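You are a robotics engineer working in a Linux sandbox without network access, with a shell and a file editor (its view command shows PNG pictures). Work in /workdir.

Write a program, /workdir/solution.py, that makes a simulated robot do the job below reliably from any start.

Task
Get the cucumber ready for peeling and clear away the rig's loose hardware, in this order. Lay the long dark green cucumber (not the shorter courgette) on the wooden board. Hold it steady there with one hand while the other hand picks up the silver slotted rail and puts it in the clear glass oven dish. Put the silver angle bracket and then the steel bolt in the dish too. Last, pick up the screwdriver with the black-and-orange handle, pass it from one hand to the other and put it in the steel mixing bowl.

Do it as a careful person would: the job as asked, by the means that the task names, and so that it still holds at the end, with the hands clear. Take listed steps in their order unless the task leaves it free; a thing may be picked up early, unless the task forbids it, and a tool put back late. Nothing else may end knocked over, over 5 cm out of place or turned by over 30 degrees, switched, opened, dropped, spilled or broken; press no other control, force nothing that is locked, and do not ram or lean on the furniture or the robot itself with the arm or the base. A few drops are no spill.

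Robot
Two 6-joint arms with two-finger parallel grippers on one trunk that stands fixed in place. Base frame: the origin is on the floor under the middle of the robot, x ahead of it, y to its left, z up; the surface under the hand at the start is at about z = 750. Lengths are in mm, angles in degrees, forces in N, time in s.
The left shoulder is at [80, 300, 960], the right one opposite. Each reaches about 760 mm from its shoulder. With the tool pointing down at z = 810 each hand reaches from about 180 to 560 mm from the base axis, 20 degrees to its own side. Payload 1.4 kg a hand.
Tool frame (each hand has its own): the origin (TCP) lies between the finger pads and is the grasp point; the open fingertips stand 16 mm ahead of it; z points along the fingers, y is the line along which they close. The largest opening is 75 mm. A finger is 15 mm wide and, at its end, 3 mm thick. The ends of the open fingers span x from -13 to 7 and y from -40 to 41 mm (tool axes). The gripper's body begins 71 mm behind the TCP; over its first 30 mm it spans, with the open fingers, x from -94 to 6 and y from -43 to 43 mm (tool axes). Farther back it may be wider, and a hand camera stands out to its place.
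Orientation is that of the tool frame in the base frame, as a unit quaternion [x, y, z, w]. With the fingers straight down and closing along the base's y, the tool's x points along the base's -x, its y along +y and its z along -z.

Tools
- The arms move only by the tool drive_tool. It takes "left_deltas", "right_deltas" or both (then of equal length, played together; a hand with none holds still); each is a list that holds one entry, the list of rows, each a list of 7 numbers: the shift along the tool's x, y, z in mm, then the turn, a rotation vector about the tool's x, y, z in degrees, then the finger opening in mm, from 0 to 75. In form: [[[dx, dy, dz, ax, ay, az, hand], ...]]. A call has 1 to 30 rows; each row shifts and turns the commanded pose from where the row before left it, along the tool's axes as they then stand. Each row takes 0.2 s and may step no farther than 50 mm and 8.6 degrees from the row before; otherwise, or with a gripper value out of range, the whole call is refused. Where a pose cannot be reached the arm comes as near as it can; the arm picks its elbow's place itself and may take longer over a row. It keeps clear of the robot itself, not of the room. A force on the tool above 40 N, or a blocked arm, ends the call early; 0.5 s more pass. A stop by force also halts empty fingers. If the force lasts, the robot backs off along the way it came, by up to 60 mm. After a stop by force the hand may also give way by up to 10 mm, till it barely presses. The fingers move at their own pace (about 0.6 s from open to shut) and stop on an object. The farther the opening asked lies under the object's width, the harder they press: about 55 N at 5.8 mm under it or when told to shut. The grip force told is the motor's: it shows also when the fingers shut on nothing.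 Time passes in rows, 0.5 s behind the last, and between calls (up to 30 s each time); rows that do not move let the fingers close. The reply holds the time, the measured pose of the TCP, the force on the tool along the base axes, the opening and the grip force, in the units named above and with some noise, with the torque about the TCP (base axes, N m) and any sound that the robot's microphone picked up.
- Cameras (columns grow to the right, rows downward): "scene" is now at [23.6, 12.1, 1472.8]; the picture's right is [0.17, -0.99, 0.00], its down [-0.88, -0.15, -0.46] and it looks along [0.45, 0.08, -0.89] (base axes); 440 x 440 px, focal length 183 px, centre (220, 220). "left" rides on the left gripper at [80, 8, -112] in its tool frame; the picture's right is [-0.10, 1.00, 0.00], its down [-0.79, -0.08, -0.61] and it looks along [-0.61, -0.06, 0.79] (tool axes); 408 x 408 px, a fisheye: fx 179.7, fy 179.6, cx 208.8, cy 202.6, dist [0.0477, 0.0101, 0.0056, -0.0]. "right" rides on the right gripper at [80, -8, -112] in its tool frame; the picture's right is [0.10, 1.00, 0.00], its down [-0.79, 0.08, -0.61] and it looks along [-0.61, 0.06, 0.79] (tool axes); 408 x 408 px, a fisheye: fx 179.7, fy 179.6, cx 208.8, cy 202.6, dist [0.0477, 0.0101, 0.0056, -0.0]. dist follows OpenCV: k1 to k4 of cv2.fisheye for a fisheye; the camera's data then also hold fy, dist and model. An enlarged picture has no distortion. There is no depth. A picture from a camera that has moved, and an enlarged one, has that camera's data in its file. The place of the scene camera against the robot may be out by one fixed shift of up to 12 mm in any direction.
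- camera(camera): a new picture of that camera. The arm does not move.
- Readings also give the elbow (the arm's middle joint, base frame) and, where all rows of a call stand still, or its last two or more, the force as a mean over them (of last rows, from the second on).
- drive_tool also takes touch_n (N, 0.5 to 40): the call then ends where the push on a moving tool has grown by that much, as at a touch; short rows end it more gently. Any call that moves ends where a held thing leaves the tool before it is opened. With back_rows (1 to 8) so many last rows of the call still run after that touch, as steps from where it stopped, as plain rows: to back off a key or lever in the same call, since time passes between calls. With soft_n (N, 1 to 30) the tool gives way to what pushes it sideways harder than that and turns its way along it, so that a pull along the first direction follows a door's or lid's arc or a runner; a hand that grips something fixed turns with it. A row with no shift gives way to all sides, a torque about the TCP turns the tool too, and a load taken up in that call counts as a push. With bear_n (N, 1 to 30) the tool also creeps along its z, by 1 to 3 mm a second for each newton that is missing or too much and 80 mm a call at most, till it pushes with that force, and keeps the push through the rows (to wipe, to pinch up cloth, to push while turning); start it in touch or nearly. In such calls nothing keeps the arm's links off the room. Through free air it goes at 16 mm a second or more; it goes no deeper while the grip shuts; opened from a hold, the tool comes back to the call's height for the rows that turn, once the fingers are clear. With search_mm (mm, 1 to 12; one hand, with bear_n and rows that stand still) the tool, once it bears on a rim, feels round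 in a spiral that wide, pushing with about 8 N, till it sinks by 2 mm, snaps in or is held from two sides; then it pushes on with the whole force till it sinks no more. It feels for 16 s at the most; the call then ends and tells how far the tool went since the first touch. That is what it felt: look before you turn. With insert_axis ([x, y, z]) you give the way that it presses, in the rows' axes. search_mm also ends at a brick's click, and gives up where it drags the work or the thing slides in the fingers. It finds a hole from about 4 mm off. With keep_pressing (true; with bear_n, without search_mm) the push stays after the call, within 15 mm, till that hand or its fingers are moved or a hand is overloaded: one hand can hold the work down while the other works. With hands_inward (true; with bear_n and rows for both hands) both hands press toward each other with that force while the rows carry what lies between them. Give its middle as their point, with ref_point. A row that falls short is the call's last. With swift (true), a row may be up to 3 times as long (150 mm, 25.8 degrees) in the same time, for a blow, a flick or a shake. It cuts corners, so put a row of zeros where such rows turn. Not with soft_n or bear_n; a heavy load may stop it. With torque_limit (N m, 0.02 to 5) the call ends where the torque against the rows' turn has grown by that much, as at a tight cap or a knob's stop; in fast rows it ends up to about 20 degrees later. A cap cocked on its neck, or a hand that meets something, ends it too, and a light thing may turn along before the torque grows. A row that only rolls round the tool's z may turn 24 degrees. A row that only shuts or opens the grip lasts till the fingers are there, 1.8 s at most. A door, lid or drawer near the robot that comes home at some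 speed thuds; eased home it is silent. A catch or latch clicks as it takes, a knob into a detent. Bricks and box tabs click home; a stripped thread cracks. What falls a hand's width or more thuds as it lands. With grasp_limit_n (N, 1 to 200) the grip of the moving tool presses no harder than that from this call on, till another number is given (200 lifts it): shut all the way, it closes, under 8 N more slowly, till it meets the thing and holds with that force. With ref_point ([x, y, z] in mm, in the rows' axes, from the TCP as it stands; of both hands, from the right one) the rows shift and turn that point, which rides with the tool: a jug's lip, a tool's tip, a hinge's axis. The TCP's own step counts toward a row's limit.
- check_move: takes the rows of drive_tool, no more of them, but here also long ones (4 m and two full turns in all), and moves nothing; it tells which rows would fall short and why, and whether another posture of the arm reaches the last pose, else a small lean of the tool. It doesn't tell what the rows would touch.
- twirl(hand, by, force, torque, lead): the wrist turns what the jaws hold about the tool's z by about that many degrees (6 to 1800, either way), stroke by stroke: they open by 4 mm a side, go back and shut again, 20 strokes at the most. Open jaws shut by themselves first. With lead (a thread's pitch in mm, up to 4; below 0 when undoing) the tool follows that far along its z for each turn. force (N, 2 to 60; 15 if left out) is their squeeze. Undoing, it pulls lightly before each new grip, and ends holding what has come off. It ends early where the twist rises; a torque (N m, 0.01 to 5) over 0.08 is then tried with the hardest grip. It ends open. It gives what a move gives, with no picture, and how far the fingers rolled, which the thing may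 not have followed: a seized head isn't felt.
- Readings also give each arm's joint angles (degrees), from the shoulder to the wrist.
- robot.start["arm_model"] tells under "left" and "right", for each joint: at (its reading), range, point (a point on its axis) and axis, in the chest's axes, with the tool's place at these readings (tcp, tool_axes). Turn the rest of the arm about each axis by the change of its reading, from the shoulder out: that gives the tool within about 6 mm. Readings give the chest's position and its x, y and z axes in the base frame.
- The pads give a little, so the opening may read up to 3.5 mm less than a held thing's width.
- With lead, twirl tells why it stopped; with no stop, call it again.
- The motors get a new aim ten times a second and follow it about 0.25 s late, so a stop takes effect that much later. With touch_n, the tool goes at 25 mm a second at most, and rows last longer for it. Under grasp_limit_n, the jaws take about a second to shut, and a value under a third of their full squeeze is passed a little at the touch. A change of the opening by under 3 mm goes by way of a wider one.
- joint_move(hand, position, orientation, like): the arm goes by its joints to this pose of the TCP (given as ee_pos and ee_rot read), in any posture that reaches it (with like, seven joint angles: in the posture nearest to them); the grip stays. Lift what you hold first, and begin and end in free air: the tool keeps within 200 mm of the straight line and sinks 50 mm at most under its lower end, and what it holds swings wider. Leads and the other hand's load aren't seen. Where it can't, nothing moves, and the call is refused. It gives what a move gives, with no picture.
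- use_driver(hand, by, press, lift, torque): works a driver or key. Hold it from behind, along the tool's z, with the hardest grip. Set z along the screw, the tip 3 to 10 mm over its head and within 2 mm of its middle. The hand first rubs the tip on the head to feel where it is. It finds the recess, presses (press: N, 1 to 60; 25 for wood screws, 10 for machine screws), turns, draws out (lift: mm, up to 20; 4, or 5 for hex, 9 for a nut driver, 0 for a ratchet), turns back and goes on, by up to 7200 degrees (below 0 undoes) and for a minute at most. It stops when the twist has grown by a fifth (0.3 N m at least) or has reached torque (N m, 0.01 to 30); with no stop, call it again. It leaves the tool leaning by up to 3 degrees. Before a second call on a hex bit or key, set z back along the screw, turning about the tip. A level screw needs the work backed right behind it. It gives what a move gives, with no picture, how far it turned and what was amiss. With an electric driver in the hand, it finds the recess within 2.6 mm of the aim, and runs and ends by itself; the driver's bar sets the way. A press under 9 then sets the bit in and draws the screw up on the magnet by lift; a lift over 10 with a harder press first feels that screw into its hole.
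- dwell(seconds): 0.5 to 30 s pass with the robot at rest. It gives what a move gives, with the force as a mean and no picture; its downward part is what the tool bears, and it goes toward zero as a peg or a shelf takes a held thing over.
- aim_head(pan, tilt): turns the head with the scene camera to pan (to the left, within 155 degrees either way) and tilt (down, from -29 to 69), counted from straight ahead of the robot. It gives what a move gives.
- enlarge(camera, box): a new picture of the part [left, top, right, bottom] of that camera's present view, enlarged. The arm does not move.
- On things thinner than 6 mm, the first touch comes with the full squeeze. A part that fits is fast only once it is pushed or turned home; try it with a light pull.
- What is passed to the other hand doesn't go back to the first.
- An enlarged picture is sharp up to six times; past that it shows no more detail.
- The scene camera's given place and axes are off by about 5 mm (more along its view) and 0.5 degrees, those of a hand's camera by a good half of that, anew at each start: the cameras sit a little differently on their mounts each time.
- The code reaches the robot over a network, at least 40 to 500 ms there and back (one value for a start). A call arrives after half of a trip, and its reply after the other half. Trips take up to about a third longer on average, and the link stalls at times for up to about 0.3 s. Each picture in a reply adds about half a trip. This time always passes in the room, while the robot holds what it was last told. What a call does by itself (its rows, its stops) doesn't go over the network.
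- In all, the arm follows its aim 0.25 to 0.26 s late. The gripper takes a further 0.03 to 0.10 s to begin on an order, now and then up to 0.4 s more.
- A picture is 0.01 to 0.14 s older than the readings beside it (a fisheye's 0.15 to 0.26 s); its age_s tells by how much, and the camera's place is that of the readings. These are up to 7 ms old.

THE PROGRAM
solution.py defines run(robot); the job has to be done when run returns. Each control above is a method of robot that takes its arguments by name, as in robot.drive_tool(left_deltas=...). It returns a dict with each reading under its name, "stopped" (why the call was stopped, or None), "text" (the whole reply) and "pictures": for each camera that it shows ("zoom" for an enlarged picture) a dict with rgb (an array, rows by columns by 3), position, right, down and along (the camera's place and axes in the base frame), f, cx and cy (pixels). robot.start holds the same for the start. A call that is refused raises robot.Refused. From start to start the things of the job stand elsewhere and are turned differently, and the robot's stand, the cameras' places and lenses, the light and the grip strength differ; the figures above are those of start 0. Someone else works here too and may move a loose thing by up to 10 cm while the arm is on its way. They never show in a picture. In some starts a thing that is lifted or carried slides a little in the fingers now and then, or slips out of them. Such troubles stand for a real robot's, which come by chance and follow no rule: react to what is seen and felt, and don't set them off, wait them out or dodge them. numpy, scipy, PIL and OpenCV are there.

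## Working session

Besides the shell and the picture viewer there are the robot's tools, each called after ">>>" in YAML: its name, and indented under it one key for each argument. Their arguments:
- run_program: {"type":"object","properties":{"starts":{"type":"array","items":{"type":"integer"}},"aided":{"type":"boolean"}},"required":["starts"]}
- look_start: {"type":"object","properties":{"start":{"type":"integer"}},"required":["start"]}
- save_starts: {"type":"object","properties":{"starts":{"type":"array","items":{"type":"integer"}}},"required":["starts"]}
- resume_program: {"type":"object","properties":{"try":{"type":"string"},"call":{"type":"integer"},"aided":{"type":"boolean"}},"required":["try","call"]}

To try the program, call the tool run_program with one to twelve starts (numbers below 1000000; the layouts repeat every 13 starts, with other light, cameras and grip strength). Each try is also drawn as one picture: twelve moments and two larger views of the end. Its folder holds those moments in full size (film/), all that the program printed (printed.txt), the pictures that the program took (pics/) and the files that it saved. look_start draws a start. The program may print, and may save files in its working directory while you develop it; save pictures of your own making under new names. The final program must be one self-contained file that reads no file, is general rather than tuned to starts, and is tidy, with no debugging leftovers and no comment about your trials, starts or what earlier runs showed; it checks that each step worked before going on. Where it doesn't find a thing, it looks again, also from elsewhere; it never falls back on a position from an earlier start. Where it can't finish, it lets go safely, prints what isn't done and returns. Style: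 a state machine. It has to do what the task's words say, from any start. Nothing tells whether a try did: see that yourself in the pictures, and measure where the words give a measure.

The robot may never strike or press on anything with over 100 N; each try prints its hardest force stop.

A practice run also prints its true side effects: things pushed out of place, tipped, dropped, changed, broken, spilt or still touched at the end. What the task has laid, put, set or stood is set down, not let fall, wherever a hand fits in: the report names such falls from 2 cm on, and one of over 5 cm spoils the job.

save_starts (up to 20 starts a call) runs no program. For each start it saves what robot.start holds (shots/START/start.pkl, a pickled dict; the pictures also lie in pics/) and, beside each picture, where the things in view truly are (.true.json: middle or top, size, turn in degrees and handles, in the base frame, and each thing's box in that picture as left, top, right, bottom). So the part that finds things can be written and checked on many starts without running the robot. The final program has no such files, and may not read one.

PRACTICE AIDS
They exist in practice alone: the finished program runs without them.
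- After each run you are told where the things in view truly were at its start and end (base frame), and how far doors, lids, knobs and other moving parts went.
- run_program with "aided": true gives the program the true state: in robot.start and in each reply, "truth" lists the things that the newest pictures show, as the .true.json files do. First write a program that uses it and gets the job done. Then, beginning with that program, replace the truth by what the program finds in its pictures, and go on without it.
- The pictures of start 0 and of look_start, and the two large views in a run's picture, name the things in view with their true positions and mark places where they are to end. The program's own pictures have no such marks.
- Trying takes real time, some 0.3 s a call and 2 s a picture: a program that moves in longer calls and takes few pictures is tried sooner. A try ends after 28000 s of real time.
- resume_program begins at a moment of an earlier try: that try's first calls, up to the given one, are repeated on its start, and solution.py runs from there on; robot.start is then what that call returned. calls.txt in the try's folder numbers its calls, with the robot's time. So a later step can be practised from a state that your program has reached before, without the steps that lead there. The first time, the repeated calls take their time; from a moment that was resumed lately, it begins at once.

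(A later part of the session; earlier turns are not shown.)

```bash
cd /workdir && cat dev/p4*.py dev/p5*.py
```

```text
# ---------------------------------------------------------------- the robot's head and arms

class Trouble(Exception):
    """A step did not go as meant."""


class Slipped(Trouble):
    """What a hand held has left it."""


class Head:
    """The scene camera, set right by the lines on the table."""

    TILES = [np.array([x, y, TABLE]) for x in (330, 650) for y in (-320, 0, 320)]

    def __init__(self, robot):
        self.robot, self.fix = robot, Pose()
        robot.aim_head(pan=0, tilt=60)
        self.whole = View(robot.camera(camera="scene")["pictures"]["scene"])
        self.phase = None

    def zoom(self, point, half=190):
        size = 2 * int(self.whole.focal[0] * half / self.whole.pose.to_local(point)[2])
        left, top = np.clip(self.whole.project(point) - size / 2, 0, self.whole.size - size).astype(int).tolist()
        reply = self.robot.enlarge(camera="scene", box=[left, top, left + size, top + size])
        return self.corrected(View(reply["pictures"]["zoom"]))

    def corrected(self, view):
        view.pose = self.fix @ view.pose
        return view

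    def overview(self):
        """Pictures of the whole table. The first ones also find the camera's tilt and the grid's phase."""
        views = [self.corrected(View(self.robot.camera(camera="scene")["pictures"]["scene"]))]
        views += [self.zoom(point) for point in self.TILES]
        if self.phase is None:
            found = [grid_marks(view, point, 260) for view, point in zip(views[1:], self.TILES)]
            rays, axis, weight = marks = [np.concatenate(part) for part in zip(*found)]
            pose = views[1].pose
            waves = weight[:, None] * np.exp(2j * np.pi * pose.to_world(rays) / PITCH)
            phase = np.array([np.angle(waves[axis == k, k].sum()) for k in (0, 1)]) * PITCH / 2 / np.pi
            step, _, _ = fit_grid(marks, pose, Pose(), phase, spread_of(30, 2))
            self.phase = phase - step[:2]
            self.fix = pose.nudged(np.r_[0, 0, step[2:]]) @ pose.inverse()
            views = [self.corrected(view) for view in views]
        return views


class Arm:
    """One arm with its hand and camera. All poses are true ones, as far as its pictures tell."""

    STILL = np.zeros((3, 6))
    DRIFT = np.diag(np.r_[np.zeros(6), 0.7, 0.7, 0.7, np.radians([0.1, 0.1, 0.1])] ** 2)

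    def __init__(self, robot, name):
        self.robot, self.name, self.side = robot, name, 1 if name == "left" else -1
        self.model = Kinematics(robot.start["arm_model"][name], robot.start["chest position"])
        self.doubt = np.diag(np.r_[np.radians([0.6, 0.6, 0.6, 4, 4, 4]), 12, 12, 8, np.radians([0.8] * 3)] ** 2)
        self.opening, self.sense = OPEN, np.zeros(6)
        self.load = None        # the Thing that it holds, in the tool frame
        self.read(robot.start)
        self.mount = self.model.as_read(self.joints).inverse() @ View(robot.start["pictures"][name]).pose
        self.mount_known = False

    def read(self, reply):
        tool = Pose(reply[f"{self.name}_ee_pos"], Rotation.from_quat(reply[f"{self.name}_ee_rot"]).as_matrix())
        self.joints = self.model.refine(np.radians(reply[f"{self.name}_joint angles"])[Kinematics.JOINTS], tool)
        self.width = reply[f"{self.name}_width"]

    @property
    def pose(self):
        return self.model.true(self.joints)

    def held(self):
        return Thing(self.load.shape, self.pose @ self.load.pose)

    def body(self, joints=None, opening=None):
        """The hand and the links as Things."""
        tool, corners = self.model.skeleton(self.joints if joints is None else joints)
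        links = [capsule(start, end, 48) for start, end in itertools.pairwise(corners)]
        return [Thing(hand_shape(round(opening or self.width)), tool), Thing(Shape("arm", links), Pose())]

    def drive(self, rows, **options):
        rows = [[*map(float, row), float(self.opening)] for row in rows]
        reply = self.robot.drive_tool(**{f"{self.name}_deltas": [rows]}, **options)
        self.read(reply)
        return reply["stopped"]

    def open(self, opening=OPEN):
        self.load, self.opening = None, min(opening, OPEN)
        self.drive(self.STILL)

    def shut(self, grip):
        """Close the fingers as this Grip asks. Returns whether they have stopped on the thing."""
        self.opening = 0
        self.drive(self.STILL, grasp_limit_n=grip.squeeze)
        return grip.least < self.width < grip.most

    def check_load(self):
        if self.load and self.width < GRIPS[self.load.shape].least:
            name, self.load = self.load.shape.name, None
            raise Slipped(f"the {name} slipped out of the {self.name} hand")

    def aim_for(self, joints):
        """The pose to command for these joints: each must be led by its friction, the way it last turned."""
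        reach = np.linalg.norm((self.model.as_read(joints).backed(60).p - self.model.points[1])[:2])
        lead = np.radians([0.15, 0.22 + reach / 1000, 0.33, 0.3, 0.15, 0.2])
        return self.model.as_read(joints + lead * self.sense)

    def move(self, path, pace=32.0):
        """Run smoothly through these joint positions, at up to pace mm a row."""
        path = np.array([self.joints, *path])
        poses = [self.model.as_read(joints) for joints in path]
        steps = np.array([a.step_to(b) for a, b in itertools.pairwise(poses)])
        way = np.cumsum(np.r_[0, np.maximum(np.linalg.norm(steps[:, :3], axis=1),
                                            280 * np.linalg.norm(steps[:, 3:], axis=1))])
        count = int(1.6 * way[-1] / pace) + 1
        marks = way[-1] * (1 - np.cos(np.linspace(0, np.pi, count + 1))) / 2
        stages = np.array([np.interp(marks, way, column) for column in path.T]).T
        rows, aim, turned = [], self.aim_for(self.joints), self.joints
        for joints in stages[1:]:
            moving = abs(joints - turned) > 0.0015
            self.sense = np.where(moving, np.sign(joints - turned), self.sense)
            turned = np.where(moving, joints, turned)
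            last, aim = aim, self.aim_for(joints)
            step = last.inverse() @ aim
            rows.append(np.r_[step.p, np.degrees(rotvec(step.R))])
        rows.append(np.zeros(6))
        for first in range(0, len(rows), 30):
            stopped = self.drive(rows[first:first + 30])
            if stopped:
                self.drive(self.STILL)
            self.check_load()
            if stopped:
                raise Trouble(f"the {self.name} arm was stopped: {stopped}")

    def line(self, start, goal):
        """Joint positions along the straight way between two poses, or None if it is out of reach."""
        step = start.step_to(goal)
        parts = np.linspace(0, 1, 2 + int(np.linalg.norm(step[:3]) / 12))[1:, None] * step
        joints, room = self.model.solve(
            Pose(start.p + parts[:, :3], Rotation.from_rotvec(parts[:, 3:]).as_matrix() @ start.R))
        return joints if room.min() > -1 else None

    def glide(self, goal, pace=16.0):
        path = self.line(self.pose, goal)
        if path is None:
            raise Trouble(f"the {self.name} arm cannot reach where it should go")
        self.move(path, pace)

    def feel_way(self, goal, stride=11.0):
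        """Go straight to the goal in steps so short that the soft joints only nudge what is in the way.

        Returns the distance left where the tool stops following, or 0."""
        start, step = self.pose, self.pose.step_to(goal)
        way, count = unit(step[:3]), 1 + int(np.linalg.norm(step[:3]) / stride)
        for part in np.arange(1, count + 1) / count:
            stage = start.nudged(part * step)
            self.glide(stage, 8)
            lagging = self.pose
            if (stage.p - lagging.p) @ way > 4:
                self.glide(lagging.shifted(5 * way), 8)
                if (self.pose.p - lagging.p) @ way < 2:
                    return (goal.p - self.pose.p) @ way
        return 0.0

    def settle(self, goal, within=1.5, tries=5):
        """Take out what is left between the tool and the goal."""
        for _ in range(tries):
            miss = self.pose.step_to(goal)
            if np.linalg.norm(miss[:3]) < within and np.linalg.norm(miss[3:]) < 0.025:
                break
            self.glide(goal)

    def look(self, phase):
        """A picture from the hand. The table's lines in it correct the model of the arm."""
        view = View(self.robot.camera(camera=self.name)["pictures"][self.name])
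        self.doubt = self.doubt + self.DRIFT
        pose, step = self.pose, np.zeros(6)
        for scales in ((20, 14, 9, 6, 4, 2.5, 1.5, 1.5), (4, 2.5, 1.5, 1.5)):
            view.pose = pose.nudged(step) @ self.mount
            marks = grid_marks(view, 0.6 * view.pose.p + 0.4 * pose.p, 330)
            step, spread, good = fit_grid(marks, pose, self.mount, phase, spread_of(12, 4), step, scales)
        if min((good & (marks[1] == axis)).sum() for axis in (0, 1)) > 35 and good.mean() > 0.5:
            effect = self.model.sensitivity(self.joints)
            gain = self.doubt @ effect.T @ np.linalg.inv(effect @ self.doubt @ effect.T + spread + spread_of(0.3, 0.08))
            self.model.set_errors(self.model.errors + gain @ step)
            self.doubt = self.doubt - gain @ effect @ self.doubt
        return self.placed(view)

    def zoom(self, point, half=100):
        """An enlarged picture of what lies around a point."""
        aim = self.mount.to_local(self.pose.to_local(point))
        pixel = np.array([204, 204]) + 180 * np.arctan2(np.hypot(*aim[:2]), aim[2]) * unit(aim[:2])
        left, top = np.clip(pixel - half, 50, 358 - 2 * half).astype(int).tolist()
        reply = self.robot.enlarge(camera=self.name, box=[left, top, left + 2 * half, top + 2 * half])
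        return self.placed(View(reply["pictures"]["zoom"]))

    def placed(self, view):
        view.pose = self.pose @ self.mount
        view.hide([self.pose.to_world(cloud) for cloud in jaw_clouds(self.width)])
        return view

    def find_fingertips(self):
        """Learn where the camera sits on the hand from where the open fingertips show."""
        view = View(self.robot.enlarge(camera=self.name, box=[140, 130, 280, 270])["pictures"]["zoom"])
        view.pose = self.mount
        tips = np.array([(6.0, side * (self.width / 2 + 1.4), 15.0) for side in (-1, 1)])
        red, rows = cv2.GaussianBlur(view.rgb[..., 0], (0, 0), 0.8), []
        for tip in tips:
            corner = view.project(tip).astype(int) - 32
            patch = window(red, corner, (64, 64))
            ground, finger = np.median(patch[:6]), np.percentile(patch[-8:], 8)
            dark = (patch < (ground + finger) / 2).astype(np.uint8)
            _, labels, stats, _ = cv2.connectedComponentsWithStats(dark)
            label = np.bincount(labels[-1], dark[-1]).argmax()
            top = stats[label, cv2.CC_STAT_TOP]
            columns = np.nonzero(labels[top:top + 3] == label)[1]
            if ground < 1.8 * finger or not 6 < top < 56 or np.ptp(columns) > 12:
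                return
            ray = unit(view.rays(corner + [columns.mean(), top - 0.5]))
            rows.append(np.eye(3) - np.outer(ray, ray))
        eye = np.linalg.solve(sum(rows) + 0.02 * np.eye(3),
                              sum(row @ tip for row, tip in zip(rows, tips)) + 0.02 * self.mount.p)
        if np.linalg.norm(eye - self.mount.p) < 11:
            self.mount, self.mount_known = Pose(eye, self.mount.R), True


# ---------------------------------------------------------------- planning

# How a thing may be gripped: places along it, the line's y, the fingertips' height over what it lies
# on, the openings to come down with, its width there, the widths that tell of a good grip, and the
# force in N that it stands (200 is no limit).
Grip = collections.namedtuple("Grip", "spots y tips openings width least most squeeze")
GRIPS = {
    CUCUMBER: Grip((-7, -37, 23), 0, 6, (75, 64), 47, 33, 56, 14),
    RAIL: Grip((0, -25, 25, -48, 48, -56, 56, -64, 64), 0, 2.5, (44, 32), 20, 12, 30, 200),
    BRACKET: Grip((0, -22, 22), -18, 13, (34, 20), 4, 0.5, 9, 200),
    BOLT: Grip((0, 10, 18), 0, 0.8, (36, 24), 10, 4, 22, 200),
    SCREWDRIVER: Grip((-66, -76), 0, 2.5, (60, 46), 32, 2.5, 38, 200),
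}
LET_GO = 14             # how much wider than a thing the fingers open to free it

# How a thing may be set down: the turns, pitches and rolls it may have against what it goes on,
# how far (x and y) from the middle of that, what each mm from the middle costs, the gap to keep
# around it, from how high it is lowered, and how far to press on for its weight to leave the arm.
Lay = collections.namedtuple("Lay", "yaws pitches rolls spread centring gap rise press")
AROUND, ROLLS = range(0, 360, 15), range(-45, 46, 9)
LENGTHWISE = [end + skew for end in (0, 180) for skew in (0, -8, 8, -20, 20)]
LAYS = {
    CUCUMBER: Lay((0, 180, -8, 8, 172, 188), (0, -3, 3), (0, -10, 10, -20, 20), (15, 50), 0.12, 10, 70, 7),
    RAIL: Lay(LENGTHWISE, (0, -6, 6), ROLLS[1:-1], (30, 60), 0, 8, 76, 4),
    BRACKET: Lay(AROUND, (0, -10, 10), ROLLS[1:-1], (75, 55), 0.01, 8, 76, 4),
    BOLT: Lay(AROUND, (0, -15, 15), ROLLS, (80, 60), 0.01, 8, 76, 4),
    SCREWDRIVER: Lay(AROUND, (-29, -34, -39), ROLLS, (50, 50), 0, 2, 108, 2),
}
ANYWHERE = Lay(AROUND, (0,), ROLLS, (80, 120), 0.01, 10, 70, 5)


def strain(room):
    """What it costs to work with so few degrees left to a joint's end."""
    return np.where(room > 4, np.maximum(18 - room, 0) * 0.6, np.inf)


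def clearance(points, obstacles):
    return min([40.0] + [thing.distance(points).min() for thing in obstacles])


def grasps(arm, thing, obstacles):
    """The ways to grip a thing as it lies, best first: (cost, tool pose in the thing's frame, opening)."""
    grip, found = GRIPS[thing.shape], []
    for spot, flip, lean in itertools.product(grip.spots, (0, 180), (0, 12, 24, 36, -12, -24)):
        tool = pointing([spot, grip.y, 0], flip, lean, flip)
        tool = tool.raised(grip.tips - tool.to_world(hand_skin(40))[:, 2].min())
        pose = thing.pose @ tool
        effort = strain(arm.model.solve(pose.shifted(np.outer([0, 70], UP)))[1].min())
        if effort == np.inf:
            continue
        effort += 0.06 * abs(lean) + 0.1 * abs(spot - thing.shape.balance[0])
        options = []
        for rank, opening in enumerate(grip.openings):
            points = pose.to_world(np.concatenate(
                [hand_skin(width) for width in (opening, (opening + grip.width) // 2, grip.width)]))
            gap = clearance(np.r_[points, points + 25 * UP], obstacles)
            if gap > 1:
                options.append((effort + 3 * rank + 2.5 * max(9 - gap, 0), tool, opening))
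        found += sorted(options, key=lambda option: option[0])[:1]
    return sorted(found, key=lambda option: option[0])


class Relief:
    """The heights of all that stands around a place."""

    STEP, HALF = 2.0, 440

    def __init__(self, centre, obstacles):
        points = table_points(centre, self.HALF, self.STEP)
        self.origin, self.field = points[0, 0, :2], points[..., 2].astype(np.float32)
        for thing in obstacles:
            for block, cloud in zip(thing.shape.blocks, thing.clouds()):
                layer = np.zeros_like(self.field)
                if isinstance(block, Shell):
                    layer[:] = TABLE + block.height(points - thing.pose.p)
                else:
                    cells = np.round((cloud[:, :2] - self.origin) / self.STEP)[:, ::-1].astype(np.int32)
                    cv2.fillConvexPoly(layer, cv2.convexHull(cells), float(cloud[:, 2].max()))
                self.field = np.maximum(self.field, layer)
        self.widened = {}

    def landing(self, places, points, gap):
        """How high the origin of some points stands when they come down over each of the places,
        keeping a gap sideways."""
        if gap not in self.widened:
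            size = 2 * round(gap / self.STEP) + 1
            self.widened[gap] = cv2.dilate(self.field, cv2.getStructuringElement(cv2.MORPH_ELLIPSE, (size, size)))
        stride = np.array([len(self.field), 1])
        cells = (np.round((places[:, :2] - self.origin) / self.STEP).astype(int) @ stride)[:, None] \
            + np.round(points[:, :2] / self.STEP).astype(int) @ stride
        return (self.widened[gap].take(cells, mode="clip") - points[:, 2].astype(np.float32)).max(1)


def placement(arm, shape, tool, lay, site, relief, limit=np.inf):
    """The best way to set down a thing around a site (a pose on the floor there): (cost, tool pose).

    tool is the tool's pose in the thing's frame. What costs more than the limit is passed over."""
    offsets = np.array([(x, y, 0) for x, y in itertools.product(
        *[np.linspace(-s, s, 2 * round(s / 10) + 1) for s in lay.spread])])
    places = site.to_world(offsets)
    turns = site.R @ attitudes(lay.yaws, lay.pitches, lay.rolls)
    turns = turns[(turns @ tool.R)[:, 2, 2] < -0.55]
    samples = places[::max(len(places) // 12, 1), None] + 15 * UP
    turns = turns[arm.model.solve(Pose(samples, turns) @ tool)[1].max(0) > 0]
    hand = tool.to_world(hand_skin(GRIPS[shape].width + LET_GO))
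    best = (limit, None)
    for spin in turns:
        cost = lay.centring * np.linalg.norm(offsets, axis=1) + 12 * (1 + (spin @ tool.R)[2, 2]) \
            + (spin @ shape.balance - shape.balance - site.p)[2]
        heights = relief.landing(places, shape.skin @ spin.T, lay.gap)
        if (cost + heights).min() >= best[0]:
            continue
        points = hand @ spin.T
        heights = np.maximum(heights, relief.landing(places, points[points[:, 2] < 130], 8) + 2)
        cost += heights
        if cost.min() < best[0]:
            poses = Pose(np.c_[places[:, :2], heights], spin) @ tool
            cost += strain(arm.model.solve(poses.shifted(np.outer([0, lay.rise], UP)[:, None]))[1].min(0))
            best = min(best, (cost.min(), poses[cost.argmin()]), key=lambda option: option[0])
    return best


def sweep_clearance(arm, path, obstacles):
    """For each of these joint positions, how near the hand, its load and the forearm come to anything."""
    shell = hand_skin(round(arm.width))
    if arm.load:
        shell = np.r_[shell, arm.load.skin()]
    clouds = []
    for joints in path:
        tool, corners = arm.model.skeleton(joints)
        spine = np.r_[np.linspace(corners[2], corners[3], 6), corners[4:]]
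        clouds.append(np.r_[tool.to_world(shell), (spine[:, None] + 46 * BALL[::3]).reshape(-1, 3)])
    clouds = np.array(clouds)
    return np.min([clouds[..., 2].min(1) - TABLE] + [thing.distance(clouds).min(1) for thing in obstacles], axis=0)


def route(arm, goal, obstacles, wanted=22.0):
    """Legs (each a list of joint positions) that lift the hand clear, take it across and down to the goal."""
    shell = np.r_[hand_skin(round(arm.width)), arm.load.skin() if arm.load else np.zeros((0, 3))]

    def aloft(pose, level, outward):
        """The pose with its lowest point at a level, leaning outward if it is not to be reached else."""
        rise = max(level - pose.to_world(shell)[:, 2].min(), 0)
        away = bearing(pose.p - arm.model.points[0])
        for lean in (0, 12, 24):
            lifted = Pose(pose.p + [outward, 0, rise], turn(heading(away - 90), lean) @ pose.R)
            if arm.model.solve(lifted)[1] > 1:
                return lifted
        return pose

    start, best = arm.pose, (-np.inf, None)
    for level, outward in itertools.product(TABLE + np.array([30, 55, 85, 125, 160, 200]), (0, 45)):
        first, last = aloft(start, level, outward), aloft(goal, level, 0)
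        up, down = arm.line(start, first), arm.line(last, goal)
        over, room = arm.model.solve(last)
        if up is None or down is None or room < 0:
            continue
        across = np.linspace(up[-1], over, 3 + int(np.degrees(abs(over - up[-1]).max()) / 3))[1:]
        gaps = [sweep_clearance(arm, leg, obstacles) for leg in ([arm.joints, *up], across, down)]
        spare = min(gaps[0].min() - min(gaps[0][0] - 3, 8), gaps[1].min() - wanted,
                    gaps[2].min() - min(gaps[2][-1] - 3, 8))
        legs = [leg for leg, length in ((up, first.p - start.p), (across, 9), (down, last.p - goal.p))
                if np.linalg.norm(length) > 3]
        if spare > 0:
            return legs
        best = max(best, (spare, legs), key=lambda option: option[0])
    if best[0] < -14:
        raise Trouble(f"no clear way for the {arm.name} arm")
    return best[1]


# The tool poses, about the screwdriver's axis, with which its collar or its shaft may be taken over.
TAKEOVERS = [pointing([x, 0, 1], flip, lean, flip) for x in (-10, 20) for flip in (0, 180) for lean in (0, 15, 30)]


def meeting(giver, hold, taker, onward, obstacles):
    """The best way to pass the screwdriver, for the giver's tool pose (hold) in its frame.

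    onward holds, for each of the takeovers, what it costs to go on from it. Returns the cost, the
    giver's pose, the taker's pose in the screwdriver's frame, and that without its roll about the shaft."""
    spots = np.array([(x, y, z) for x in (330, 400) for y in (-120, -40, 40, 120, 200) for z in (850, 890)], float)
    turns = attitudes(range(0, 360, 20), (0, -20, 20, -40, 40), range(0, 360, 20)) @ SHAFT.R.T
    turns = turns[(turns @ hold.R)[:, 2, 2] < -0.15]
    drivers = Pose(spots[:, None] - turns @ SHAFT.p, turns)
    giving, room = giver.model.solve(drivers @ hold)
    fit = room > 12
    drivers, giving = drivers[fit], giving[fit]
    base = strain(room[fit]) + 0.06 * (drivers.p[:, 2] - 830) + 12 * abs((drivers.R @ SHAFT.R)[:, 2, 0]) \
        + 8 * (drivers.R @ hold.R)[:, 2, 2]
    giver_hand, options = Thing(hand_shape(GRIPS[SCREWDRIVER].width), hold), []
    for (tool, ahead), roll in itertools.product(zip(TAKEOVERS, onward), (110, 135, 160, -160, -135, -110)):
        take = SHAFT @ Pose(R=turn([1, 0, 0], roll)) @ tool
        gap = giver_hand.distance(take.to_world(hand_skin(60))).min()
        if gap > 12 and ahead < min(onward) + 40:
            taking, room = taker.model.solve(drivers @ take)
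            room = np.minimum(room, taker.model.solve(drivers @ take.backed(70))[1])
            cost = base + ahead + strain(room) + max(25 - gap, 0) + 14 * (drivers.R @ take.R)[:, 2, 2]
            options += [(cost[k], k, take, tool, taking[k]) for k in np.argsort(cost)[:60] if cost[k] < np.inf]
    for cost, k, take, tool, taking in sorted(options, key=lambda option: option[0])[:400]:
        others = obstacles + giver.body(giving[k])[1:]
        waiting = taker.model.solve(drivers[k] @ take.backed(70))[0]
        if min(sweep_clearance(giver, [giving[k]], obstacles + taker.body(taking)[1:]).min(),
               sweep_clearance(taker, [taking, waiting], others).min()) > 24:
            return cost, drivers[k] @ hold, take, SHAFT @ tool
    return np.inf, None, None, None
```

```bash
cd /workdir && cat dev/p6*.py
```

```text
# ---------------------------------------------------------------- what is known of the table

class Room:
    """Where the things were last seen."""

    MIDDLE = np.array([540.0, 0.0, TABLE])

    def __init__(self):
        self.things = {}

    def obstacles(self, but=None):
        return [thing for shape, thing in self.things.items() if shape is not but] + [TRUNK]

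    def host_at(self, place):
        """The board, dish or bowl at a place, if any."""
        for shape, (_, half) in FLOORS.items():
            if shape in self.things and (abs(self.things[shape].pose.to_local([*place[:2], TABLE])[:2]) < half).all():
                return shape
        return None

    def ground(self, place):
        host = self.host_at(place)
        return TABLE + (FLOORS[host][0] if host else 0)

    def site(self, host):
        return self.things[host].pose.raised(FLOORS[host][0])

    def notice(self, shape, charts, centre, radius, least_shift=0.0, forget=True, sight=0.3):
        """Look for a shape in the maps and note where it is. Returns whether it was seen.

        A thing that has not shifted by least_shift keeps its pose; one that has gone is forgotten."""
        known = self.things.get(shape)
        matchers = [Matcher(chart, shape, self.obstacles(shape)) for chart in charts]
        pose = locate(matchers, self.ground if shape in GRIPS else lambda place: TABLE,
                      centre, radius, known and known.pose, sight)
        if pose is None:
            if forget and known and judge(matchers, known.pose)[0] > 0.6:
                del self.things[shape]
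            return False
        if known and shape.period < 360 and pose.R[:, 0] @ known.pose.R[:, 0] < 0:
            pose = pose @ upright(0, 0, 0, 180)
        if known and gap_between(known.pose, pose, shape.reach * bool(shape.period)) < least_shift:
            return True
        if known and shape in FLOORS:
            for other in self.things.values():
                if other.shape in GRIPS and self.host_at(other.pose.p) is shape:
                    other.pose = pose @ known.pose.inverse() @ other.pose
        self.things[shape] = Thing(shape, pose)
        return True


def gap_between(first, second, arm=100.0):
    """How far two poses are apart in mm, counting a turn as the way it makes at the end of an arm."""
    step = first.step_to(second)
    return np.linalg.norm(step[:3]) + arm * np.linalg.norm(step[3:])


# ---------------------------------------------------------------- the job

class State(enum.Enum):
    SURVEY = enum.auto()        # look the table over and calibrate the cameras and arms
    FIND = enum.auto()          # make sure of where the thing and its place are
    HOLD = enum.auto()          # steady the cucumber on the board
    PICK = enum.auto()
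    HAND_OVER = enum.auto()     # from the right hand to the left
    PLACE = enum.auto()
    CHECK = enum.auto()         # see that the thing lies where it belongs
    RECOVER = enum.auto()       # get clear after a step that failed
    FINISH = enum.auto()        # let go, clear the hands and report
    DONE = enum.auto()


Errand = collections.namedtuple("Errand", "shape host hand text")
ERRANDS = [
    Errand(CUCUMBER, BOARD, "left", "lay the cucumber on the board"),
    Errand(RAIL, DISH, "right", "put the rail in the dish while holding the cucumber"),
    Errand(BRACKET, DISH, "right", "put the bracket in the dish"),
    Errand(BOLT, DISH, "right", "put the bolt in the dish"),
    Errand(SCREWDRIVER, BOWL, "right", "pass the screwdriver from hand to hand and put it in the bowl"),
]
# Poses in which the arms leave the scene camera a clear view, and others from which their own see well.
PARKED = {"left": pointing([300, 320, 960]), "right": pointing([230, -450, 950])}
LOOKOUTS = {
    "left": [pointing([420, 300, 940], 0, 10), pointing([380, 90, 940], -30, 10, -30),
             pointing([540, 200, 960], -10, 30, -10), pointing([260, 330, 940], 0, -10)],
    "right": [pointing([340, -260, 920]), pointing([560, -250, 930], 0, 25), pointing([400, -70, 940], 30, 10, 30),
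              pointing([420, -430, 950], -20, 10, -20)],
}
HOVER = 70.0            # height over a grasp from which the hand has a last look
SETBACKS = 8            # how often one errand may go wrong


class Job:
    """The state machine. Each state's method does its step, checks it, and returns the next state."""

    def __init__(self, robot):
        self.head, self.room = Head(robot), Room()
        self.arms = {name: Arm(robot, name) for name in ("left", "right")}
        self.left, self.right = self.arms.values()
        self.steadying = False      # whether the left hand is holding the cucumber down
        self.looked_at = None       # the shape that a hand has just seen from above
        self.begin(0)

    def begin(self, number):
        self.number, self.setbacks = number, 0
        if number < len(ERRANDS):
            self.errand = ERRANDS[number]
            self.arm = self.arms[self.errand.hand]

    def run(self):
        state = State.SURVEY
        while state is not State.DONE:
            try:
                state = getattr(self, state.name.lower())()
            except Trouble as trouble:
                print(f"Setback: {trouble}.")
                self.setbacks += 1
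                state = State.RECOVER if self.setbacks <= SETBACKS else State.FINISH

    # ---- looking

    def other(self, arm):
        return self.right if arm is self.left else self.left

    def robot_parts(self, *arms):
        return [TRUNK] + [part for arm in arms for part in arm.body() + ([arm.held()] if arm.load else [])]

    def scene_map(self, centre=None, half=(420, 680)):
        """A map from the scene camera, around a place or of the whole table."""
        views = self.head.overview() if centre is None else [self.head.zoom(centre, half)]
        return Map(views, Room.MIDDLE if centre is None else centre, np.add(half, 0 if centre is None else 80),
                   1.0, self.robot_parts(self.left, self.right))

    def hand_map(self, arm, centre=None, half=380):
        """A map from a hand's camera: a close one around a place, or a wide one of what lies below."""
        views = [arm.look(self.head.phase)]
        if not arm.mount_known and not arm.load:
            arm.find_fingertips()
            views = [arm.placed(views[0])]
        if centre is not None:
            views.append(arm.zoom(centre))
        return Map(views, arm.pose.p if centre is None else centre, half, 1.0, self.robot_parts(self.other(arm)))

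    def scan(self, charts, only_missing=False):
        """Note every thing that shows in the maps, other than those in a hand or put away."""
        skipped = [errand.shape for errand in ERRANDS[1:self.number]] + [CUCUMBER] * self.steadying
        skipped += [arm.load.shape for arm in self.arms.values() if arm.load]
        for shape in SEARCH:
            if shape not in skipped and not (only_missing and shape in self.room.things):
                # The hardware is of use only within reach of the hand that is to take it.
                arm = self.arm if shape is self.errand.shape else self.right
                small = shape in GRIPS and shape is not CUCUMBER
                self.room.notice(shape, charts, *((arm.model.points[1], 720) if small else (Room.MIDDLE, 800)))

    def lookouts(self, arm):
        """Poses from which a hand's camera sees the table, and behind the near wall of the dish."""
        poses = LOOKOUTS[arm.name]
        if arm is self.right and DISH in self.room.things:
            poses = poses + [pointing(self.room.site(DISH).p + [-50, 70 * side, 140], 60 * side, 25) for side in (1, -1)]
        return poses

    def search(self, shapes):
        """Look all over the table, then from elsewhere, until these shapes are known."""
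        free = [arm for arm in (self.arm, self.other(self.arm)) if self.is_free(arm)]
        for arm in free:
            self.withdraw(arm)
        self.scan([self.scene_map()])
        for arm in free:
            for lookout in self.lookouts(arm):
                if all(shape in self.room.things for shape in shapes):
                    break
                with contextlib.suppress(Trouble):
                    arm.open()
                    self.travel(arm, lookout)
                    self.scan([self.hand_map(arm), self.scene_map()], only_missing=True)
            if arm is not self.arm:
                self.travel(arm, PARKED[arm.name])
        return all(shape in self.room.things for shape in shapes)

    def inspect(self, arm, shape):
        """Look at a thing, and at what lies close by, with a hand's camera. Returns whether it was seen."""
        centre = self.room.things[shape].pose.p
        charts = [self.hand_map(arm, centre, shape.reach + 160)]
        seen = self.room.notice(shape, charts, centre, 135)
        for other, thing in list(self.room.things.items()):
            if other in GRIPS and other is not shape and thing.distance(centre[None], 200)[0] < shape.reach + 30:
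                self.room.notice(other, charts, thing.pose.p, 12, forget=False)
        return seen

    def lies_where_put(self, arm, shape):
        """Whether a thing that has just been let go shows there, to the hand or else to the head."""
        place = self.room.things[shape].pose.p
        if self.room.notice(shape, [self.hand_map(arm, place, shape.reach + 130)], place, 70, forget=False, sight=0.15):
            return True
        self.withdraw(arm)
        return self.room.notice(shape, [self.scene_map(place, 190)], place, 70, forget=False, sight=0.15)

    def still_there(self, arm, thing):
        """Whether what a hand's camera sees of a thing's place agrees with its lying there."""
        chart = self.hand_map(arm, thing.pose.p, thing.shape.reach + 90)
        in_sight, match = judge([Matcher(chart, thing.shape, self.room.obstacles(thing.shape))], thing.pose)
        return in_sight < 0.2 or match > 0.7 * SEARCH[thing.shape].match

    def find_slide(self, arm):
        """Correct the pose of what a hand holds by how far it has slid and swung between the fingers."""
        tool, load = arm.pose, arm.load
        chart = Map([self.head.zoom(tool.p)], tool.p, 300, 1.0, self.left.body() + self.right.body())
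        matchers = [Matcher(chart, load.shape)]

        def slid(values):
            return Pose([values[0], 0, values[1]], turn([0, 1, 0], values[2])) @ load.pose

        def fit(values):
            return matchers[0].score(tool @ slid(values)) - 0.3 * values @ values

        starts = [np.array([x, 0.0, swing]) for x in (0, -15, 15) for swing in (0, -12, 12)]
        _, values = max((climb(fit, start, np.diag([4.0, 4.0, 4.0])) for start in starts), key=lambda end: end[0])
        if judge(matchers, tool @ slid(values))[1] > SEARCH[load.shape].match:
            load.pose = slid(values)

    # ---- moving

    def surroundings(self, arm, but=None):
        return self.room.obstacles(but) + self.robot_parts(self.other(arm))[1:]

    def travel(self, arm, goal):
        if gap_between(arm.pose, goal) > 8:
            for leg in route(arm, goal, self.surroundings(arm)):
                arm.move(leg)

    def seize(self, arm, shape, choose):
        """Close the fingers on a thing, following it if it is moved. choose picks one of the grasps."""
        grip = GRIPS[shape]
        for _ in range(6):
            thing = self.room.things[shape]
            options = grasps(arm, thing, self.surroundings(arm, shape))
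            # A grasp that the hand is already over is worth a little more.
            options = [(cost - 4 * (gap_between(arm.pose, (thing.pose @ tool).raised(HOVER)) < 35), tool, opening)
                       for cost, tool, opening in options]
            if not options:
                raise Trouble(f"the {arm.name} hand cannot get at the {shape.name}")
            tool, opening = choose(sorted(options, key=lambda option: option[0]))
            goal = thing.pose @ tool
            if gap_between(arm.pose, goal.raised(HOVER)) < 35 and self.looked_at == shape:
                arm.open(opening)
                if self.descend(arm, thing, goal):
                    break
            self.travel(arm, goal.raised(HOVER))
            arm.open()
            if not self.inspect(arm, shape):
                raise Trouble(f"the {shape.name} is not where it was")
            self.looked_at = shape
        else:
            raise Trouble(f"the fingers do not get around the {shape.name}")
        self.looked_at = None
        if not arm.shut(grip):
            raise Trouble(f"the fingers closed to {arm.width:.0f} mm, not on the {shape.name}")
        miss = goal.to_local(arm.pose.p) * [1, 0, 1]
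        return Thing(shape, (tool @ Pose(miss)).inverse())

    def descend(self, arm, thing, goal):
        """Bring the open fingers down around a thing. Returns whether it is there between them."""
        above = goal.raised(thing.shape.high[2] - GRIPS[thing.shape].tips + 8)
        arm.settle(goal.raised(HOVER), 4, 1)
        if arm.feel_way(above) < 4:
            arm.settle(above)
            if arm.feel_way(goal) < 4:
                arm.settle(goal, tries=2)
                if self.still_there(arm, thing):
                    return True
        arm.glide(arm.pose.raised(goal.p[2] + HOVER - arm.pose.p[2]))
        return False

    def set_down(self, arm, goal, lay):
        """From above the goal, lower what the hand holds, let go and draw the hand up again."""
        shape = arm.load.shape
        arm.settle(goal.raised(lay.rise), 3, 2)
        left = arm.feel_way(goal.raised(12))
        if left > 10:
            arm.glide(arm.pose.raised(30))
            raise Trouble(f"something is in the way of the {shape.name}")
        if not left:
            arm.settle(goal.raised(12), 2.5, 3)
            arm.glide(goal.raised(-lay.press), 5)
        pose = arm.held().pose
        arm.open(arm.width + LET_GO)
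        self.room.things[shape] = Thing(shape, upright(*pose.p[:2], self.room.ground(pose.p), bearing(pose.R[:, 0])))
        arm.glide(arm.pose.raised(15), 6)
        arm.glide(arm.pose.raised(lay.rise - 15))
        arm.open()

    def is_free(self, arm):
        return not arm.load and not (arm is self.left and self.steadying)

    def withdraw(self, arm):
        """Take a hand that holds nothing out of the way."""
        if self.is_free(arm):
            if arm.opening == 0:
                arm.open(arm.width + LET_GO)
            self.travel(arm, PARKED[arm.name])

    def let_go_of_cucumber(self):
        if self.steadying:
            self.steadying = False
            self.left.open()
            self.left.glide(self.left.pose.raised(HOVER))
            self.travel(self.left, PARKED["left"])

    # ---- the states

    def survey(self):
        for arm in self.arms.values():
            arm.move(np.linspace(arm.joints, arm.model.solve(PARKED[arm.name])[0], 12)[1:])
        charts = [self.scene_map(), self.hand_map(self.left)]
        self.scan(charts[:1])
        self.scan(charts[1:], only_missing=True)
        self.room.things.pop(CUCUMBER, None)
        self.room.notice(CUCUMBER, charts, Room.MIDDLE, 800)
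        return State.FIND

    def find(self):
        shape, host = self.errand.shape, self.errand.host
        wanted = [shape, host] + [CUCUMBER] * (shape is RAIL)
        if not all(thing in self.room.things for thing in wanted) and not self.search(wanted):
            self.setbacks += SETBACKS // 2
            raise Trouble("cannot see the " + " or the ".join(s.name for s in wanted if s not in self.room.things))
        return State.HOLD if shape is RAIL and not self.steadying else State.PICK

    def hold(self):
        self.seize(self.left, CUCUMBER, lambda options: options[0][1:])
        self.steadying = True
        if self.room.host_at(self.room.things[CUCUMBER].pose.p) is not BOARD:
            self.let_go_of_cucumber()
            self.begin(0)
            return State.FIND
        self.left.glide(self.left.pose.raised(-5), 5)
        return State.PICK

    def takeover_costs(self):
        """What it costs the left hand to bring the screwdriver to the bowl, for each way to take it over."""
        site = self.room.site(BOWL)
        relief = Relief(site.p, self.room.obstacles(SCREWDRIVER))
        return [placement(self.left, SCREWDRIVER, SHAFT @ tool, LAYS[SCREWDRIVER], site, relief)[0]
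                + 20 * (tool.p[0] > 0) for tool in TAKEOVERS]

    def pick(self):
        arm, (shape, host, _, _) = self.arm, self.errand
        site = self.room.site(host)
        relief = Relief(site.p, self.surroundings(arm, shape))
        takeovers = self.takeover_costs() if self.onward() is State.HAND_OVER else None
        known = {}

        def cost_after(tool, limit):
            key = tool.p.round().tobytes() + tool.R.round(2).tobytes()
            if key not in known and takeovers:
                known[key] = meeting(arm, tool, self.left, takeovers, self.room.obstacles(shape))[0]
            elif key not in known:
                known[key] = placement(arm, shape, tool, LAYS[shape], site, relief, limit)[0]
            return known[key]

        def choose(options):
            """The grasp that costs least together with what comes after it."""
            best = (np.inf, None, None)
            for cost, tool, opening in options[:14]:
                best = min(best, (cost + cost_after(tool, best[0] - cost + 5), tool, opening),
                           key=lambda option: option[0])
            if best[1] is None:
                raise Trouble(f"the {arm.name} hand cannot bring the {shape.name} to the {host.name}")
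            return best[1:]

        if not arm.mount_known:
            self.travel(arm, LOOKOUTS[arm.name][0])
            self.scan([self.hand_map(arm)], only_missing=True)
        arm.load = self.seize(arm, shape, choose)
        del self.room.things[shape]
        return self.onward()

    def onward(self):
        return State.HAND_OVER if self.errand.shape is SCREWDRIVER and self.arm is self.right else State.PLACE

    def hand_over(self):
        giver, taker, grip = self.right, self.left, GRIPS[SCREWDRIVER]
        taker.open(60)
        self.travel(taker, PARKED["left"])
        _, pose, take, tool = meeting(giver, giver.load.pose.inverse(), taker, self.takeover_costs(),
                                      self.room.obstacles())
        if pose is None:
            raise Trouble("no place where both hands can meet")
        self.travel(giver, pose)
        giver.look(self.head.phase)
        self.find_slide(giver)
        self.travel(taker, (giver.held().pose @ take).backed(70))
        taker.look(self.head.phase)
        giver.shut(grip)
        giver.check_load()
        self.find_slide(giver)
        goal = giver.held().pose @ take
        taker.settle(goal.backed(45), 2.5, 3)
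        if taker.feel_way(goal) < 6:
            taker.settle(goal, 2.5, 2)
            taker.shut(grip)
        if not grip.least < taker.width < grip.most:
            taker.open(60)
            taker.glide(taker.pose.backed(70))
            raise Trouble("the left hand did not get hold of the screwdriver")
        giver.open(giver.width + 26)
        taker.load, self.arm = Thing(SCREWDRIVER, tool.inverse()), taker
        giver.glide(giver.pose.backed(70))
        taker.shut(grip)
        taker.check_load()
        self.travel(giver, PARKED["right"])
        return State.PLACE

    def place(self):
        arm, (shape, host, _, _) = self.arm, self.errand
        lay = LAYS[shape]
        for _ in range(4):
            if host not in self.room.things and not self.search([host]):
                raise Trouble(f"cannot see the {host.name}")
            site = self.room.site(host)
            _, goal = placement(arm, shape, arm.load.pose.inverse(), lay, site, Relief(site.p, self.surroundings(arm)))
            if goal is None:
                raise Trouble(f"the {arm.name} hand cannot bring the {shape.name} to the {host.name}")
            self.travel(arm, goal.raised(lay.rise))
            arm.look(self.head.phase)
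            self.room.notice(host, [self.scene_map(site.p, 270)], site.p, 130, least_shift=12)
            if host in self.room.things and gap_between(site, self.room.site(host)) < 1:
                self.set_down(arm, goal, lay)
                return State.CHECK
        raise Trouble(f"the {host.name} does not stay in its place")

    def check(self):
        arm, (shape, host, _, _) = self.arm, self.errand
        if shape is SCREWDRIVER:
            self.withdraw(arm)
        if not (self.screwdriver_in_bowl() if shape is SCREWDRIVER else self.lies_where_put(arm, shape)):
            as_put = self.room.things.pop(shape)
            if not self.search([shape]) and host is DISH:
                print(f"The {shape.name} was let go in the dish and shows nowhere else; the glass may hide it.")
                self.room.things[shape] = as_put
        if shape not in self.room.things or self.room.host_at(self.room.things[shape].pose.p) is not host:
            raise Trouble(f"the {shape.name} is not where it should lie")
        if shape is RAIL:
            self.let_go_of_cucumber()
        self.begin(self.number + 1)
        return State.FIND if self.number < len(ERRANDS) else State.FINISH

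    def screwdriver_in_bowl(self):
        bowl = self.room.things[BOWL]
        chart = self.scene_map(bowl.pose.p, 190)
        inside = np.zeros(chart.seen.shape, np.uint8)
        cv2.fillConvexPoly(inside, chart.pixels(bowl.pose.to_world(BOWL.blocks[0].face)).astype(np.int32), 1)
        return bool(chart.blobs("orange", chart.seen & (inside > 0), 90, 4000))

    def recover(self):
        self.looked_at = None
        for arm in self.arms.values():
            self.withdraw(arm)
        if self.arm.load:
            return self.onward()
        self.room.things.pop(self.errand.shape, None)
        return State.FIND

    def finish(self):
        for arm in self.arms.values():
            with contextlib.suppress(Trouble):
                if arm.load:
                    self.put_aside(arm)
        with contextlib.suppress(Trouble):
            self.let_go_of_cucumber()
        for arm in self.arms.values():
            with contextlib.suppress(Trouble):
                self.withdraw(arm)
        for errand in ERRANDS[self.number:]:
            print(f"Not done: {errand.text}.")
        if self.number == len(ERRANDS):
            print("The job is done.")
        return State.DONE

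    def put_aside(self, arm):
        """Set down what a hand holds on a free part of the table."""
        site = upright(380, 250 * arm.side, TABLE, 0)
        _, goal = placement(arm, arm.load.shape, arm.load.pose.inverse(), ANYWHERE, site,
                            Relief(site.p, self.surroundings(arm)))
        if goal is not None:
            self.travel(arm, goal.raised(ANYWHERE.rise))
            self.set_down(arm, goal, ANYWHERE)


def run(robot):
    Job(robot).run()
```

```bash
cd /workdir && cat dev/z_debug.py dev/build.sh dev/ed.py dev/L dev/A.py dev/S.py; ls runs
```

```text
# ======== development logging only
import time as _time, pickle as _pickle, traceback as _tb
from PIL import Image as _Image
np.set_printoptions(precision=1,suppress=True,linewidth=220)
_LOG=open('log.txt','w');_S={'truth':{},'clock':0,'n':0,'maps':0}
def log(*a): print(f"[{_S['n']} {_S['clock']:.0f}s cpu{_time.process_time():.0f}]",*a,file=_LOG,flush=True)
_N={'cucumber':('cucumber',0),'board':('wooden board',0),'rail':('slotted rail',90),'bracket':('angle bracket',90),'bolt':('bolt',0),'screwdriver':('cross screwdriver',0),'bowl':('steel mixing bowl',0),'dish':('oven dish',0),'gourd':('bottle gourd',0),'gauge':('sizing gauge',90)}
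def _truth(r):
    t=r.get('truth')
    if t is None: return
    for x in (t if isinstance(t,list) else t.get('things',[])):
        o=_S['truth'].get(x['name'])
        if o and 'centre' in x and _S.get('held')!=x['name'] and np.linalg.norm(np.subtract(o['centre'],x['centre']))>8: log('   TRUTH moved',x['name'],o['centre'],'->',x['centre'],x.get('yaw'),x.get('tilt'))
        _S['truth'][x['name']]=x
class _Robot:
    def __init__(s,r): s.r=r;s.start=r.start;s.Refused=r.Refused;_pickle.dump({a:b for a,b in r.start.items() if a not in('truth','pictures','text')},_DRV);_truth(r.start)
    def __getattr__(s,n):
        def call(**k):
            r=getattr(s.r,n)(**k);_S['n']+=1;_S['clock']=r.get('clock',_S['clock']);_truth(r)
            if r.get('stopped'): log('   STOP',r['stopped'],r.get('left_force'),r.get('right_force'))
            if n=='drive_tool':
                _S['last']=r
                _pickle.dump(dict(k=k,r={a:b for a,b in r.items() if a not in('truth','pictures','text')},load={a.name:a.load.shape.name for a in _S['job'].arms.values() if a.load}),_DRV);_DRV.flush()
                for line in r['text'].split('\n'):
                    if any(w in line.lower() for w in('sound','short','heard','reach')): log('   TEXT',line[:220])
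            return r
        return call
def _d(p):
    z=p.R[:,2];return f'{p.p.round()} lean{np.degrees(np.arccos(np.clip(-z[2],-1,1))):.0f} yaw{bearing(-p.R[:,0]):.0f}'
def _off():
    j=_S['job'];b=_S['truth'].get('sizing gauge') or _S['truth'].get('bottle gourd')
    if 'off' not in _S and j.head.phase is not None and 'steel mixing bowl' in _S['truth']:
        b=np.array(_S['truth']['steel mixing bowl']['centre'][:2])-[710,200];_S['off']=np.r_[(j.head.phase-np.array([-50.,0])-b+50)%100-50,0]
    return _S.get('off',np.zeros(3))
def _err(t):
    x=_S['truth'].get(_N[t.shape.name][0])
    if not x: return ''
    mid=t.pose.to_world((t.shape.low+t.shape.high)/2);e=(mid-np.array(x['centre'])-_off());p=t.shape.period or 1e-9
    return f"err {(e@t.pose.R).round()} yaw {(bearing(t.pose.R[:,0])-x['yaw']-_N[t.shape.name][1]+p/2)%p-p/2:.0f} tilt {x.get('tilt')}/{np.degrees(np.arccos(np.clip(t.pose.R[2,2],-1,1))):.0f}"
def _wrap(c,n,after=None,before=None):
    f=getattr(c,n) if not isinstance(c,dict) else c[n]
    def g(*a,**k):
        if before: before(*a,**k)
        r=f(*a,**k)
        if after: after(r,*a,**k)
        return r
    if isinstance(c,dict): c[n]=g
    else: setattr(c,n,g)
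for _s in State:
    if _s is not State.DONE: _wrap(Job,_s.name.lower(),before=lambda j,n=_s.name:(_S.update(job=j),log('==',n,j.errand.shape.name)))
def _save(ch,things,tag):
    im=np.clip(ch.image*(150/max(np.median(ch.image[ch.seen][:,0]) if ch.seen.any() else 1,1)),0,255).astype(np.uint8);im[~ch.seen]//=2
    for t in things:
        for c in t.clouds(): cv2.polylines(im,[cv2.convexHull(np.round(ch.pixels(c)).astype(np.int32))],True,(0,255,255),1)
    _Image.fromarray(im[::-1,::-1]).save(f"m{_S['n']:03d}_{tag}.jpg",quality=88)
def _noticed(r,room,shape,charts,*a,**k):
    t=room.things.get(shape);_dump(room,shape,charts,a,k,_S['before'])
    if r or t:
        v,m=judge([Matcher(c,shape,room.obstacles(shape)) for c in charts],t.pose);log('  notice',shape.name,r,t.pose.p.round(),f'{bearing(t.pose.R[:,0]):.0f} v{v:.2f} m{m:.2f}',_err(t))
    else: log('  notice',shape.name,'NONE')
    if not r or charts[0].seen.shape[0]<750 or shape is BOLT: _save(charts[0],room.things.values(),shape.name if charts[0].seen.shape[0]<750 else 'wide')
_wrap(Room,'notice',_noticed,lambda room,*a,**k:_S.update(before={s:Thing(s,t.pose) for s,t in room.things.items()}))
def _moved(r,arm,goal,*a,**k):
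    if a==(8,) and np.linalg.norm(goal.p-arm.pose.p)<3: return
    e=goal.step_to(arm.pose);log('  ',arm.name,'glide',goal.p.round(),'err',e[:3],np.degrees(np.linalg.norm(e[3:])).round(1),'F',_S['last'][arm.name+'_force'])
_wrap(Arm,'glide',_moved)
_wrap(Arm,'feel_way',lambda r,arm,g:log('  ',arm.name,'feel',g.p.round(),'left',round(r,1),'err',g.step_to(arm.pose)[:3]))
def _travelled(r,j,arm,goal):
    log('  ',arm.name,'travel',_d(goal),'err',goal.step_to(arm.pose)[:3],'q',np.degrees(arm.joints).round())
_wrap(Job,'travel',_travelled)
def _gripped(r,arm,*a):
    log('  ',arm.name,'grip',round(arm.opening),'->',arm.width,_S['last'][arm.name+'_grasp_force']);_S.update(held=_N[_S['job'].errand.shape.name][0] if arm.opening==0 or any(a.load for a in _S['job'].arms.values()) else None)
_wrap(Arm,'open',_gripped);_wrap(Arm,'shut',_gripped)
_wrap(Map,'weigh',before=lambda m,im,t:m.__dict__.update(image=im,table=t))
def _dump(room,shape,charts,a,k,before):
    pk=lambda T:{s.name:(t.pose.p,t.pose.R) for s,t in T.items()}
    for c in charts:
        if not hasattr(c,'file'):
            _S['maps']+=1;c.file=f"c{_S['maps']:03d}.npz";np.savez_compressed(c.file,image=np.round(c.image).clip(0,255).astype(np.uint8),seen=c.seen,eye=c.eye,origin=c.origin,table=c.table)
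    _pickle.dump(dict(n=_S['n'],shape=shape.name,files=[c.file for c in charts],a=a,k=k,before=pk(before),after=pk(room.things),truth=dict(_S['truth']),off=_off()),_NOT);_NOT.flush()
_NOT=open('notices.pkl','wb');_DRV=open('drives.pkl','wb')
def _pre(arm,ph): _S['pre']=arm.pose
def _looked(r,arm,ph):
    e=_S['pre'].step_to(arm.pose);log('  ',arm.name,'look',e[:3],np.degrees(e[3:]),('held '+_err(arm.held())) if arm.load else '')
_wrap(Arm,'look',_looked,_pre)
_wrap(Arm,'find_fingertips',lambda r,arm:log('  ',arm.name,'tips',arm.mount_known,arm.mount.p))
def _sl0(j,arm): _S['pre']=arm.load.pose
_wrap(Job,'find_slide',lambda r,j,arm:log('   slide',_S['pre'].step_to(arm.load.pose)*[1,1,1,57,57,57],_err(arm.held())),_sl0)
_wrap(Job,'descend',lambda r,j,arm,t,g:log('   descend',r,_d(g),'at',t.pose.to_local(g.p).round(),_err(t)))
_wrap(Job,'set_down',before=lambda j,arm,g,lay:log('   set_down',_d(g),'low',((g@arm.load.pose).to_world(arm.load.shape.skin)[:,2].min()).round(1)))
_wrap(globals(),'route',lambda r,*a,**k:log('   route',[len(l) for l in r]))
_oi=Trouble.__init__
Trouble.__init__=lambda s,*a:(_oi(s,*a),log('!! TROUBLE',*a))[0]
def run(robot):
    try: Job(_Robot(robot)).run()
    except Exception: log(_tb.format_exc());raise
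    log('END')
#!/bin/sh
cd /workdir; cat dev/p[0-9]_*.py > solution.py; [ "$1" = final ] || cat dev/z_debug.py >> solution.py
python -c "import ast;ast.parse(open('solution.py').read())"
def sub(f,a,b,n=1):
    f=f if '/' in f else 'dev/'+[x for x in __import__('os').listdir('dev') if x.startswith(f+'_')][0]
    s=open(f).read(); assert s.count(a)>=1,(f,a); assert n==0 or s.count(a)==1,('many',f,a); open(f,'w').write(s.replace(a,b))
def cut(f,a,b,new):
    f=f if '/' in f else 'dev/'+[x for x in __import__('os').listdir('dev') if x.startswith(f+'_')][0]
    s=open(f).read(); i=s.index(a); j=s.index(b,i+1) if b else len(s); open(f,'w').write(s[:i]+new+s[j:])
#!/bin/sh
# L run from to [grep -v pattern]
awk -v a=$2 -v b=$3 '{n=substr($1,2)+0; if (substr($1,1,1)!="[" || (n>=a && n<=b)) print}' runs/$1/log.txt | grep -v "route\|notice \(bowl\|gourd\|gauge\|board\) True${4:+\\|$4}" | sed 's/ [0-9]*s cpu[0-9]*\]/]/; s/  */ /g; s/\. / /g; s/\.\]/]/g; s/\[ /[/g' | cut -c1-150
import sys,re,glob
for d in sorted(glob.glob(f'runs/{sys.argv[1]}*'),key=lambda d:int(d.split('start')[1])):
    out=[];cur='';held=[]
    for l in open(d+'/log.txt'):
        n=l.split()[0][1:] if l.startswith('[') else '';t=re.sub(r'\s+',' ',l.split(']',1)[-1]).strip().replace('. ',' ').replace('.]',']').replace('[ ','[')
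        if t.startswith('=='): cur=t.split()[2][:4]
        if 'TRUTH moved' in t or 'TROUBLE' in t or 'STOP' in t or 'TEXT' in t or not n: out.append(f'{n}:{t[:110]}')
        m=re.search(r'(held|descend True.*|slide \[.*?\]) err \[(.*?)\] yaw (\S+) tilt (\d+)/(\d+)',t)
        if m:
            e=[abs(float(x)) for x in m[2].split()];k=m[1].split()[0]
            if max(e[1:])>5 or e[0]>(12 if cur in('cucu','rail') and k=='descend' else 7) or abs(float(m[3]))>7 or k=='slide' and max(abs(float(x)) for x in m[1][7:-1].split())>3: out.append(f'{n}:{cur} {m[1] if k=="slide" else k} [{m[2]}] yaw{m[3]} tilt{m[4]}/{m[5]}')
        if re.search(r'feel .* left (?!0\.0)',t): out.append(f'{n}:{cur} {t[:50]}')
        if re.search(r'notice (rail|bracket|bolt|screwdriver|cucumber|dish|bowl|board) NONE',t): out.append(f'{n}:{t[7:11]}NONE')
    print(d[5:],' | '.join(out)[:int(sys.argv[2]) if len(sys.argv)>2 else 900])
# S.py run:n:shape[:half] ... -> view/a.png with map + evidence for those notices
import sys
from lib import *
ims=[];labs=[]
for a in sys.argv[1:]:
    run,n,name,*h=a.split(':');sh=SH[name];h=int(h[0]) if h else int(sh.reach+45)
    r=[r for r in stream(f'runs/{run}/notices.pkl') if r['n']==int(n) and r['shape']==name][0];P=true_pose(r,name)
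    room=room_of(r);after=room_of(r,'after')
    for ch in charts_of(run,r):
        m=Matcher(ch,sh,room.obstacles(sh));Q=polish([m],P)[1];print(a,'true',np.round(judge([m],P),2),'polished',np.round(judge([m],Q),2),perr(r,Thing(sh,Q)),(m.tally(Q)[:,2]/(m.tally(Q)[:,1]+1)*100).round())
        s=ch.seen;ims.append(crop(ch,draw(ch,[Thing(sh,Q)]),P.p,h,150/h));ch.seen=m.free;ims.append(crop(ch,evid(ch,'orange','metal','dark'),P.p,h,150/h));ch.seen=s;labs+=[a,'']
mont(ims,'view/a.png',min(len(ims),6 if len(ims)>8 else 4),labels=labs)
002_start0
003_start0
003_start1
003_start5
004_start5
005_start0
005_start1
005_start10
005_start2
005_start3
005_start6
005_start7
005_start8
006_start12
006_start4
007_start0
008_start0
009_start0
009_start1
009_start2
009_start3
010_start1
010_start2
010_start3
010_start4
010_start5
010_start6
```

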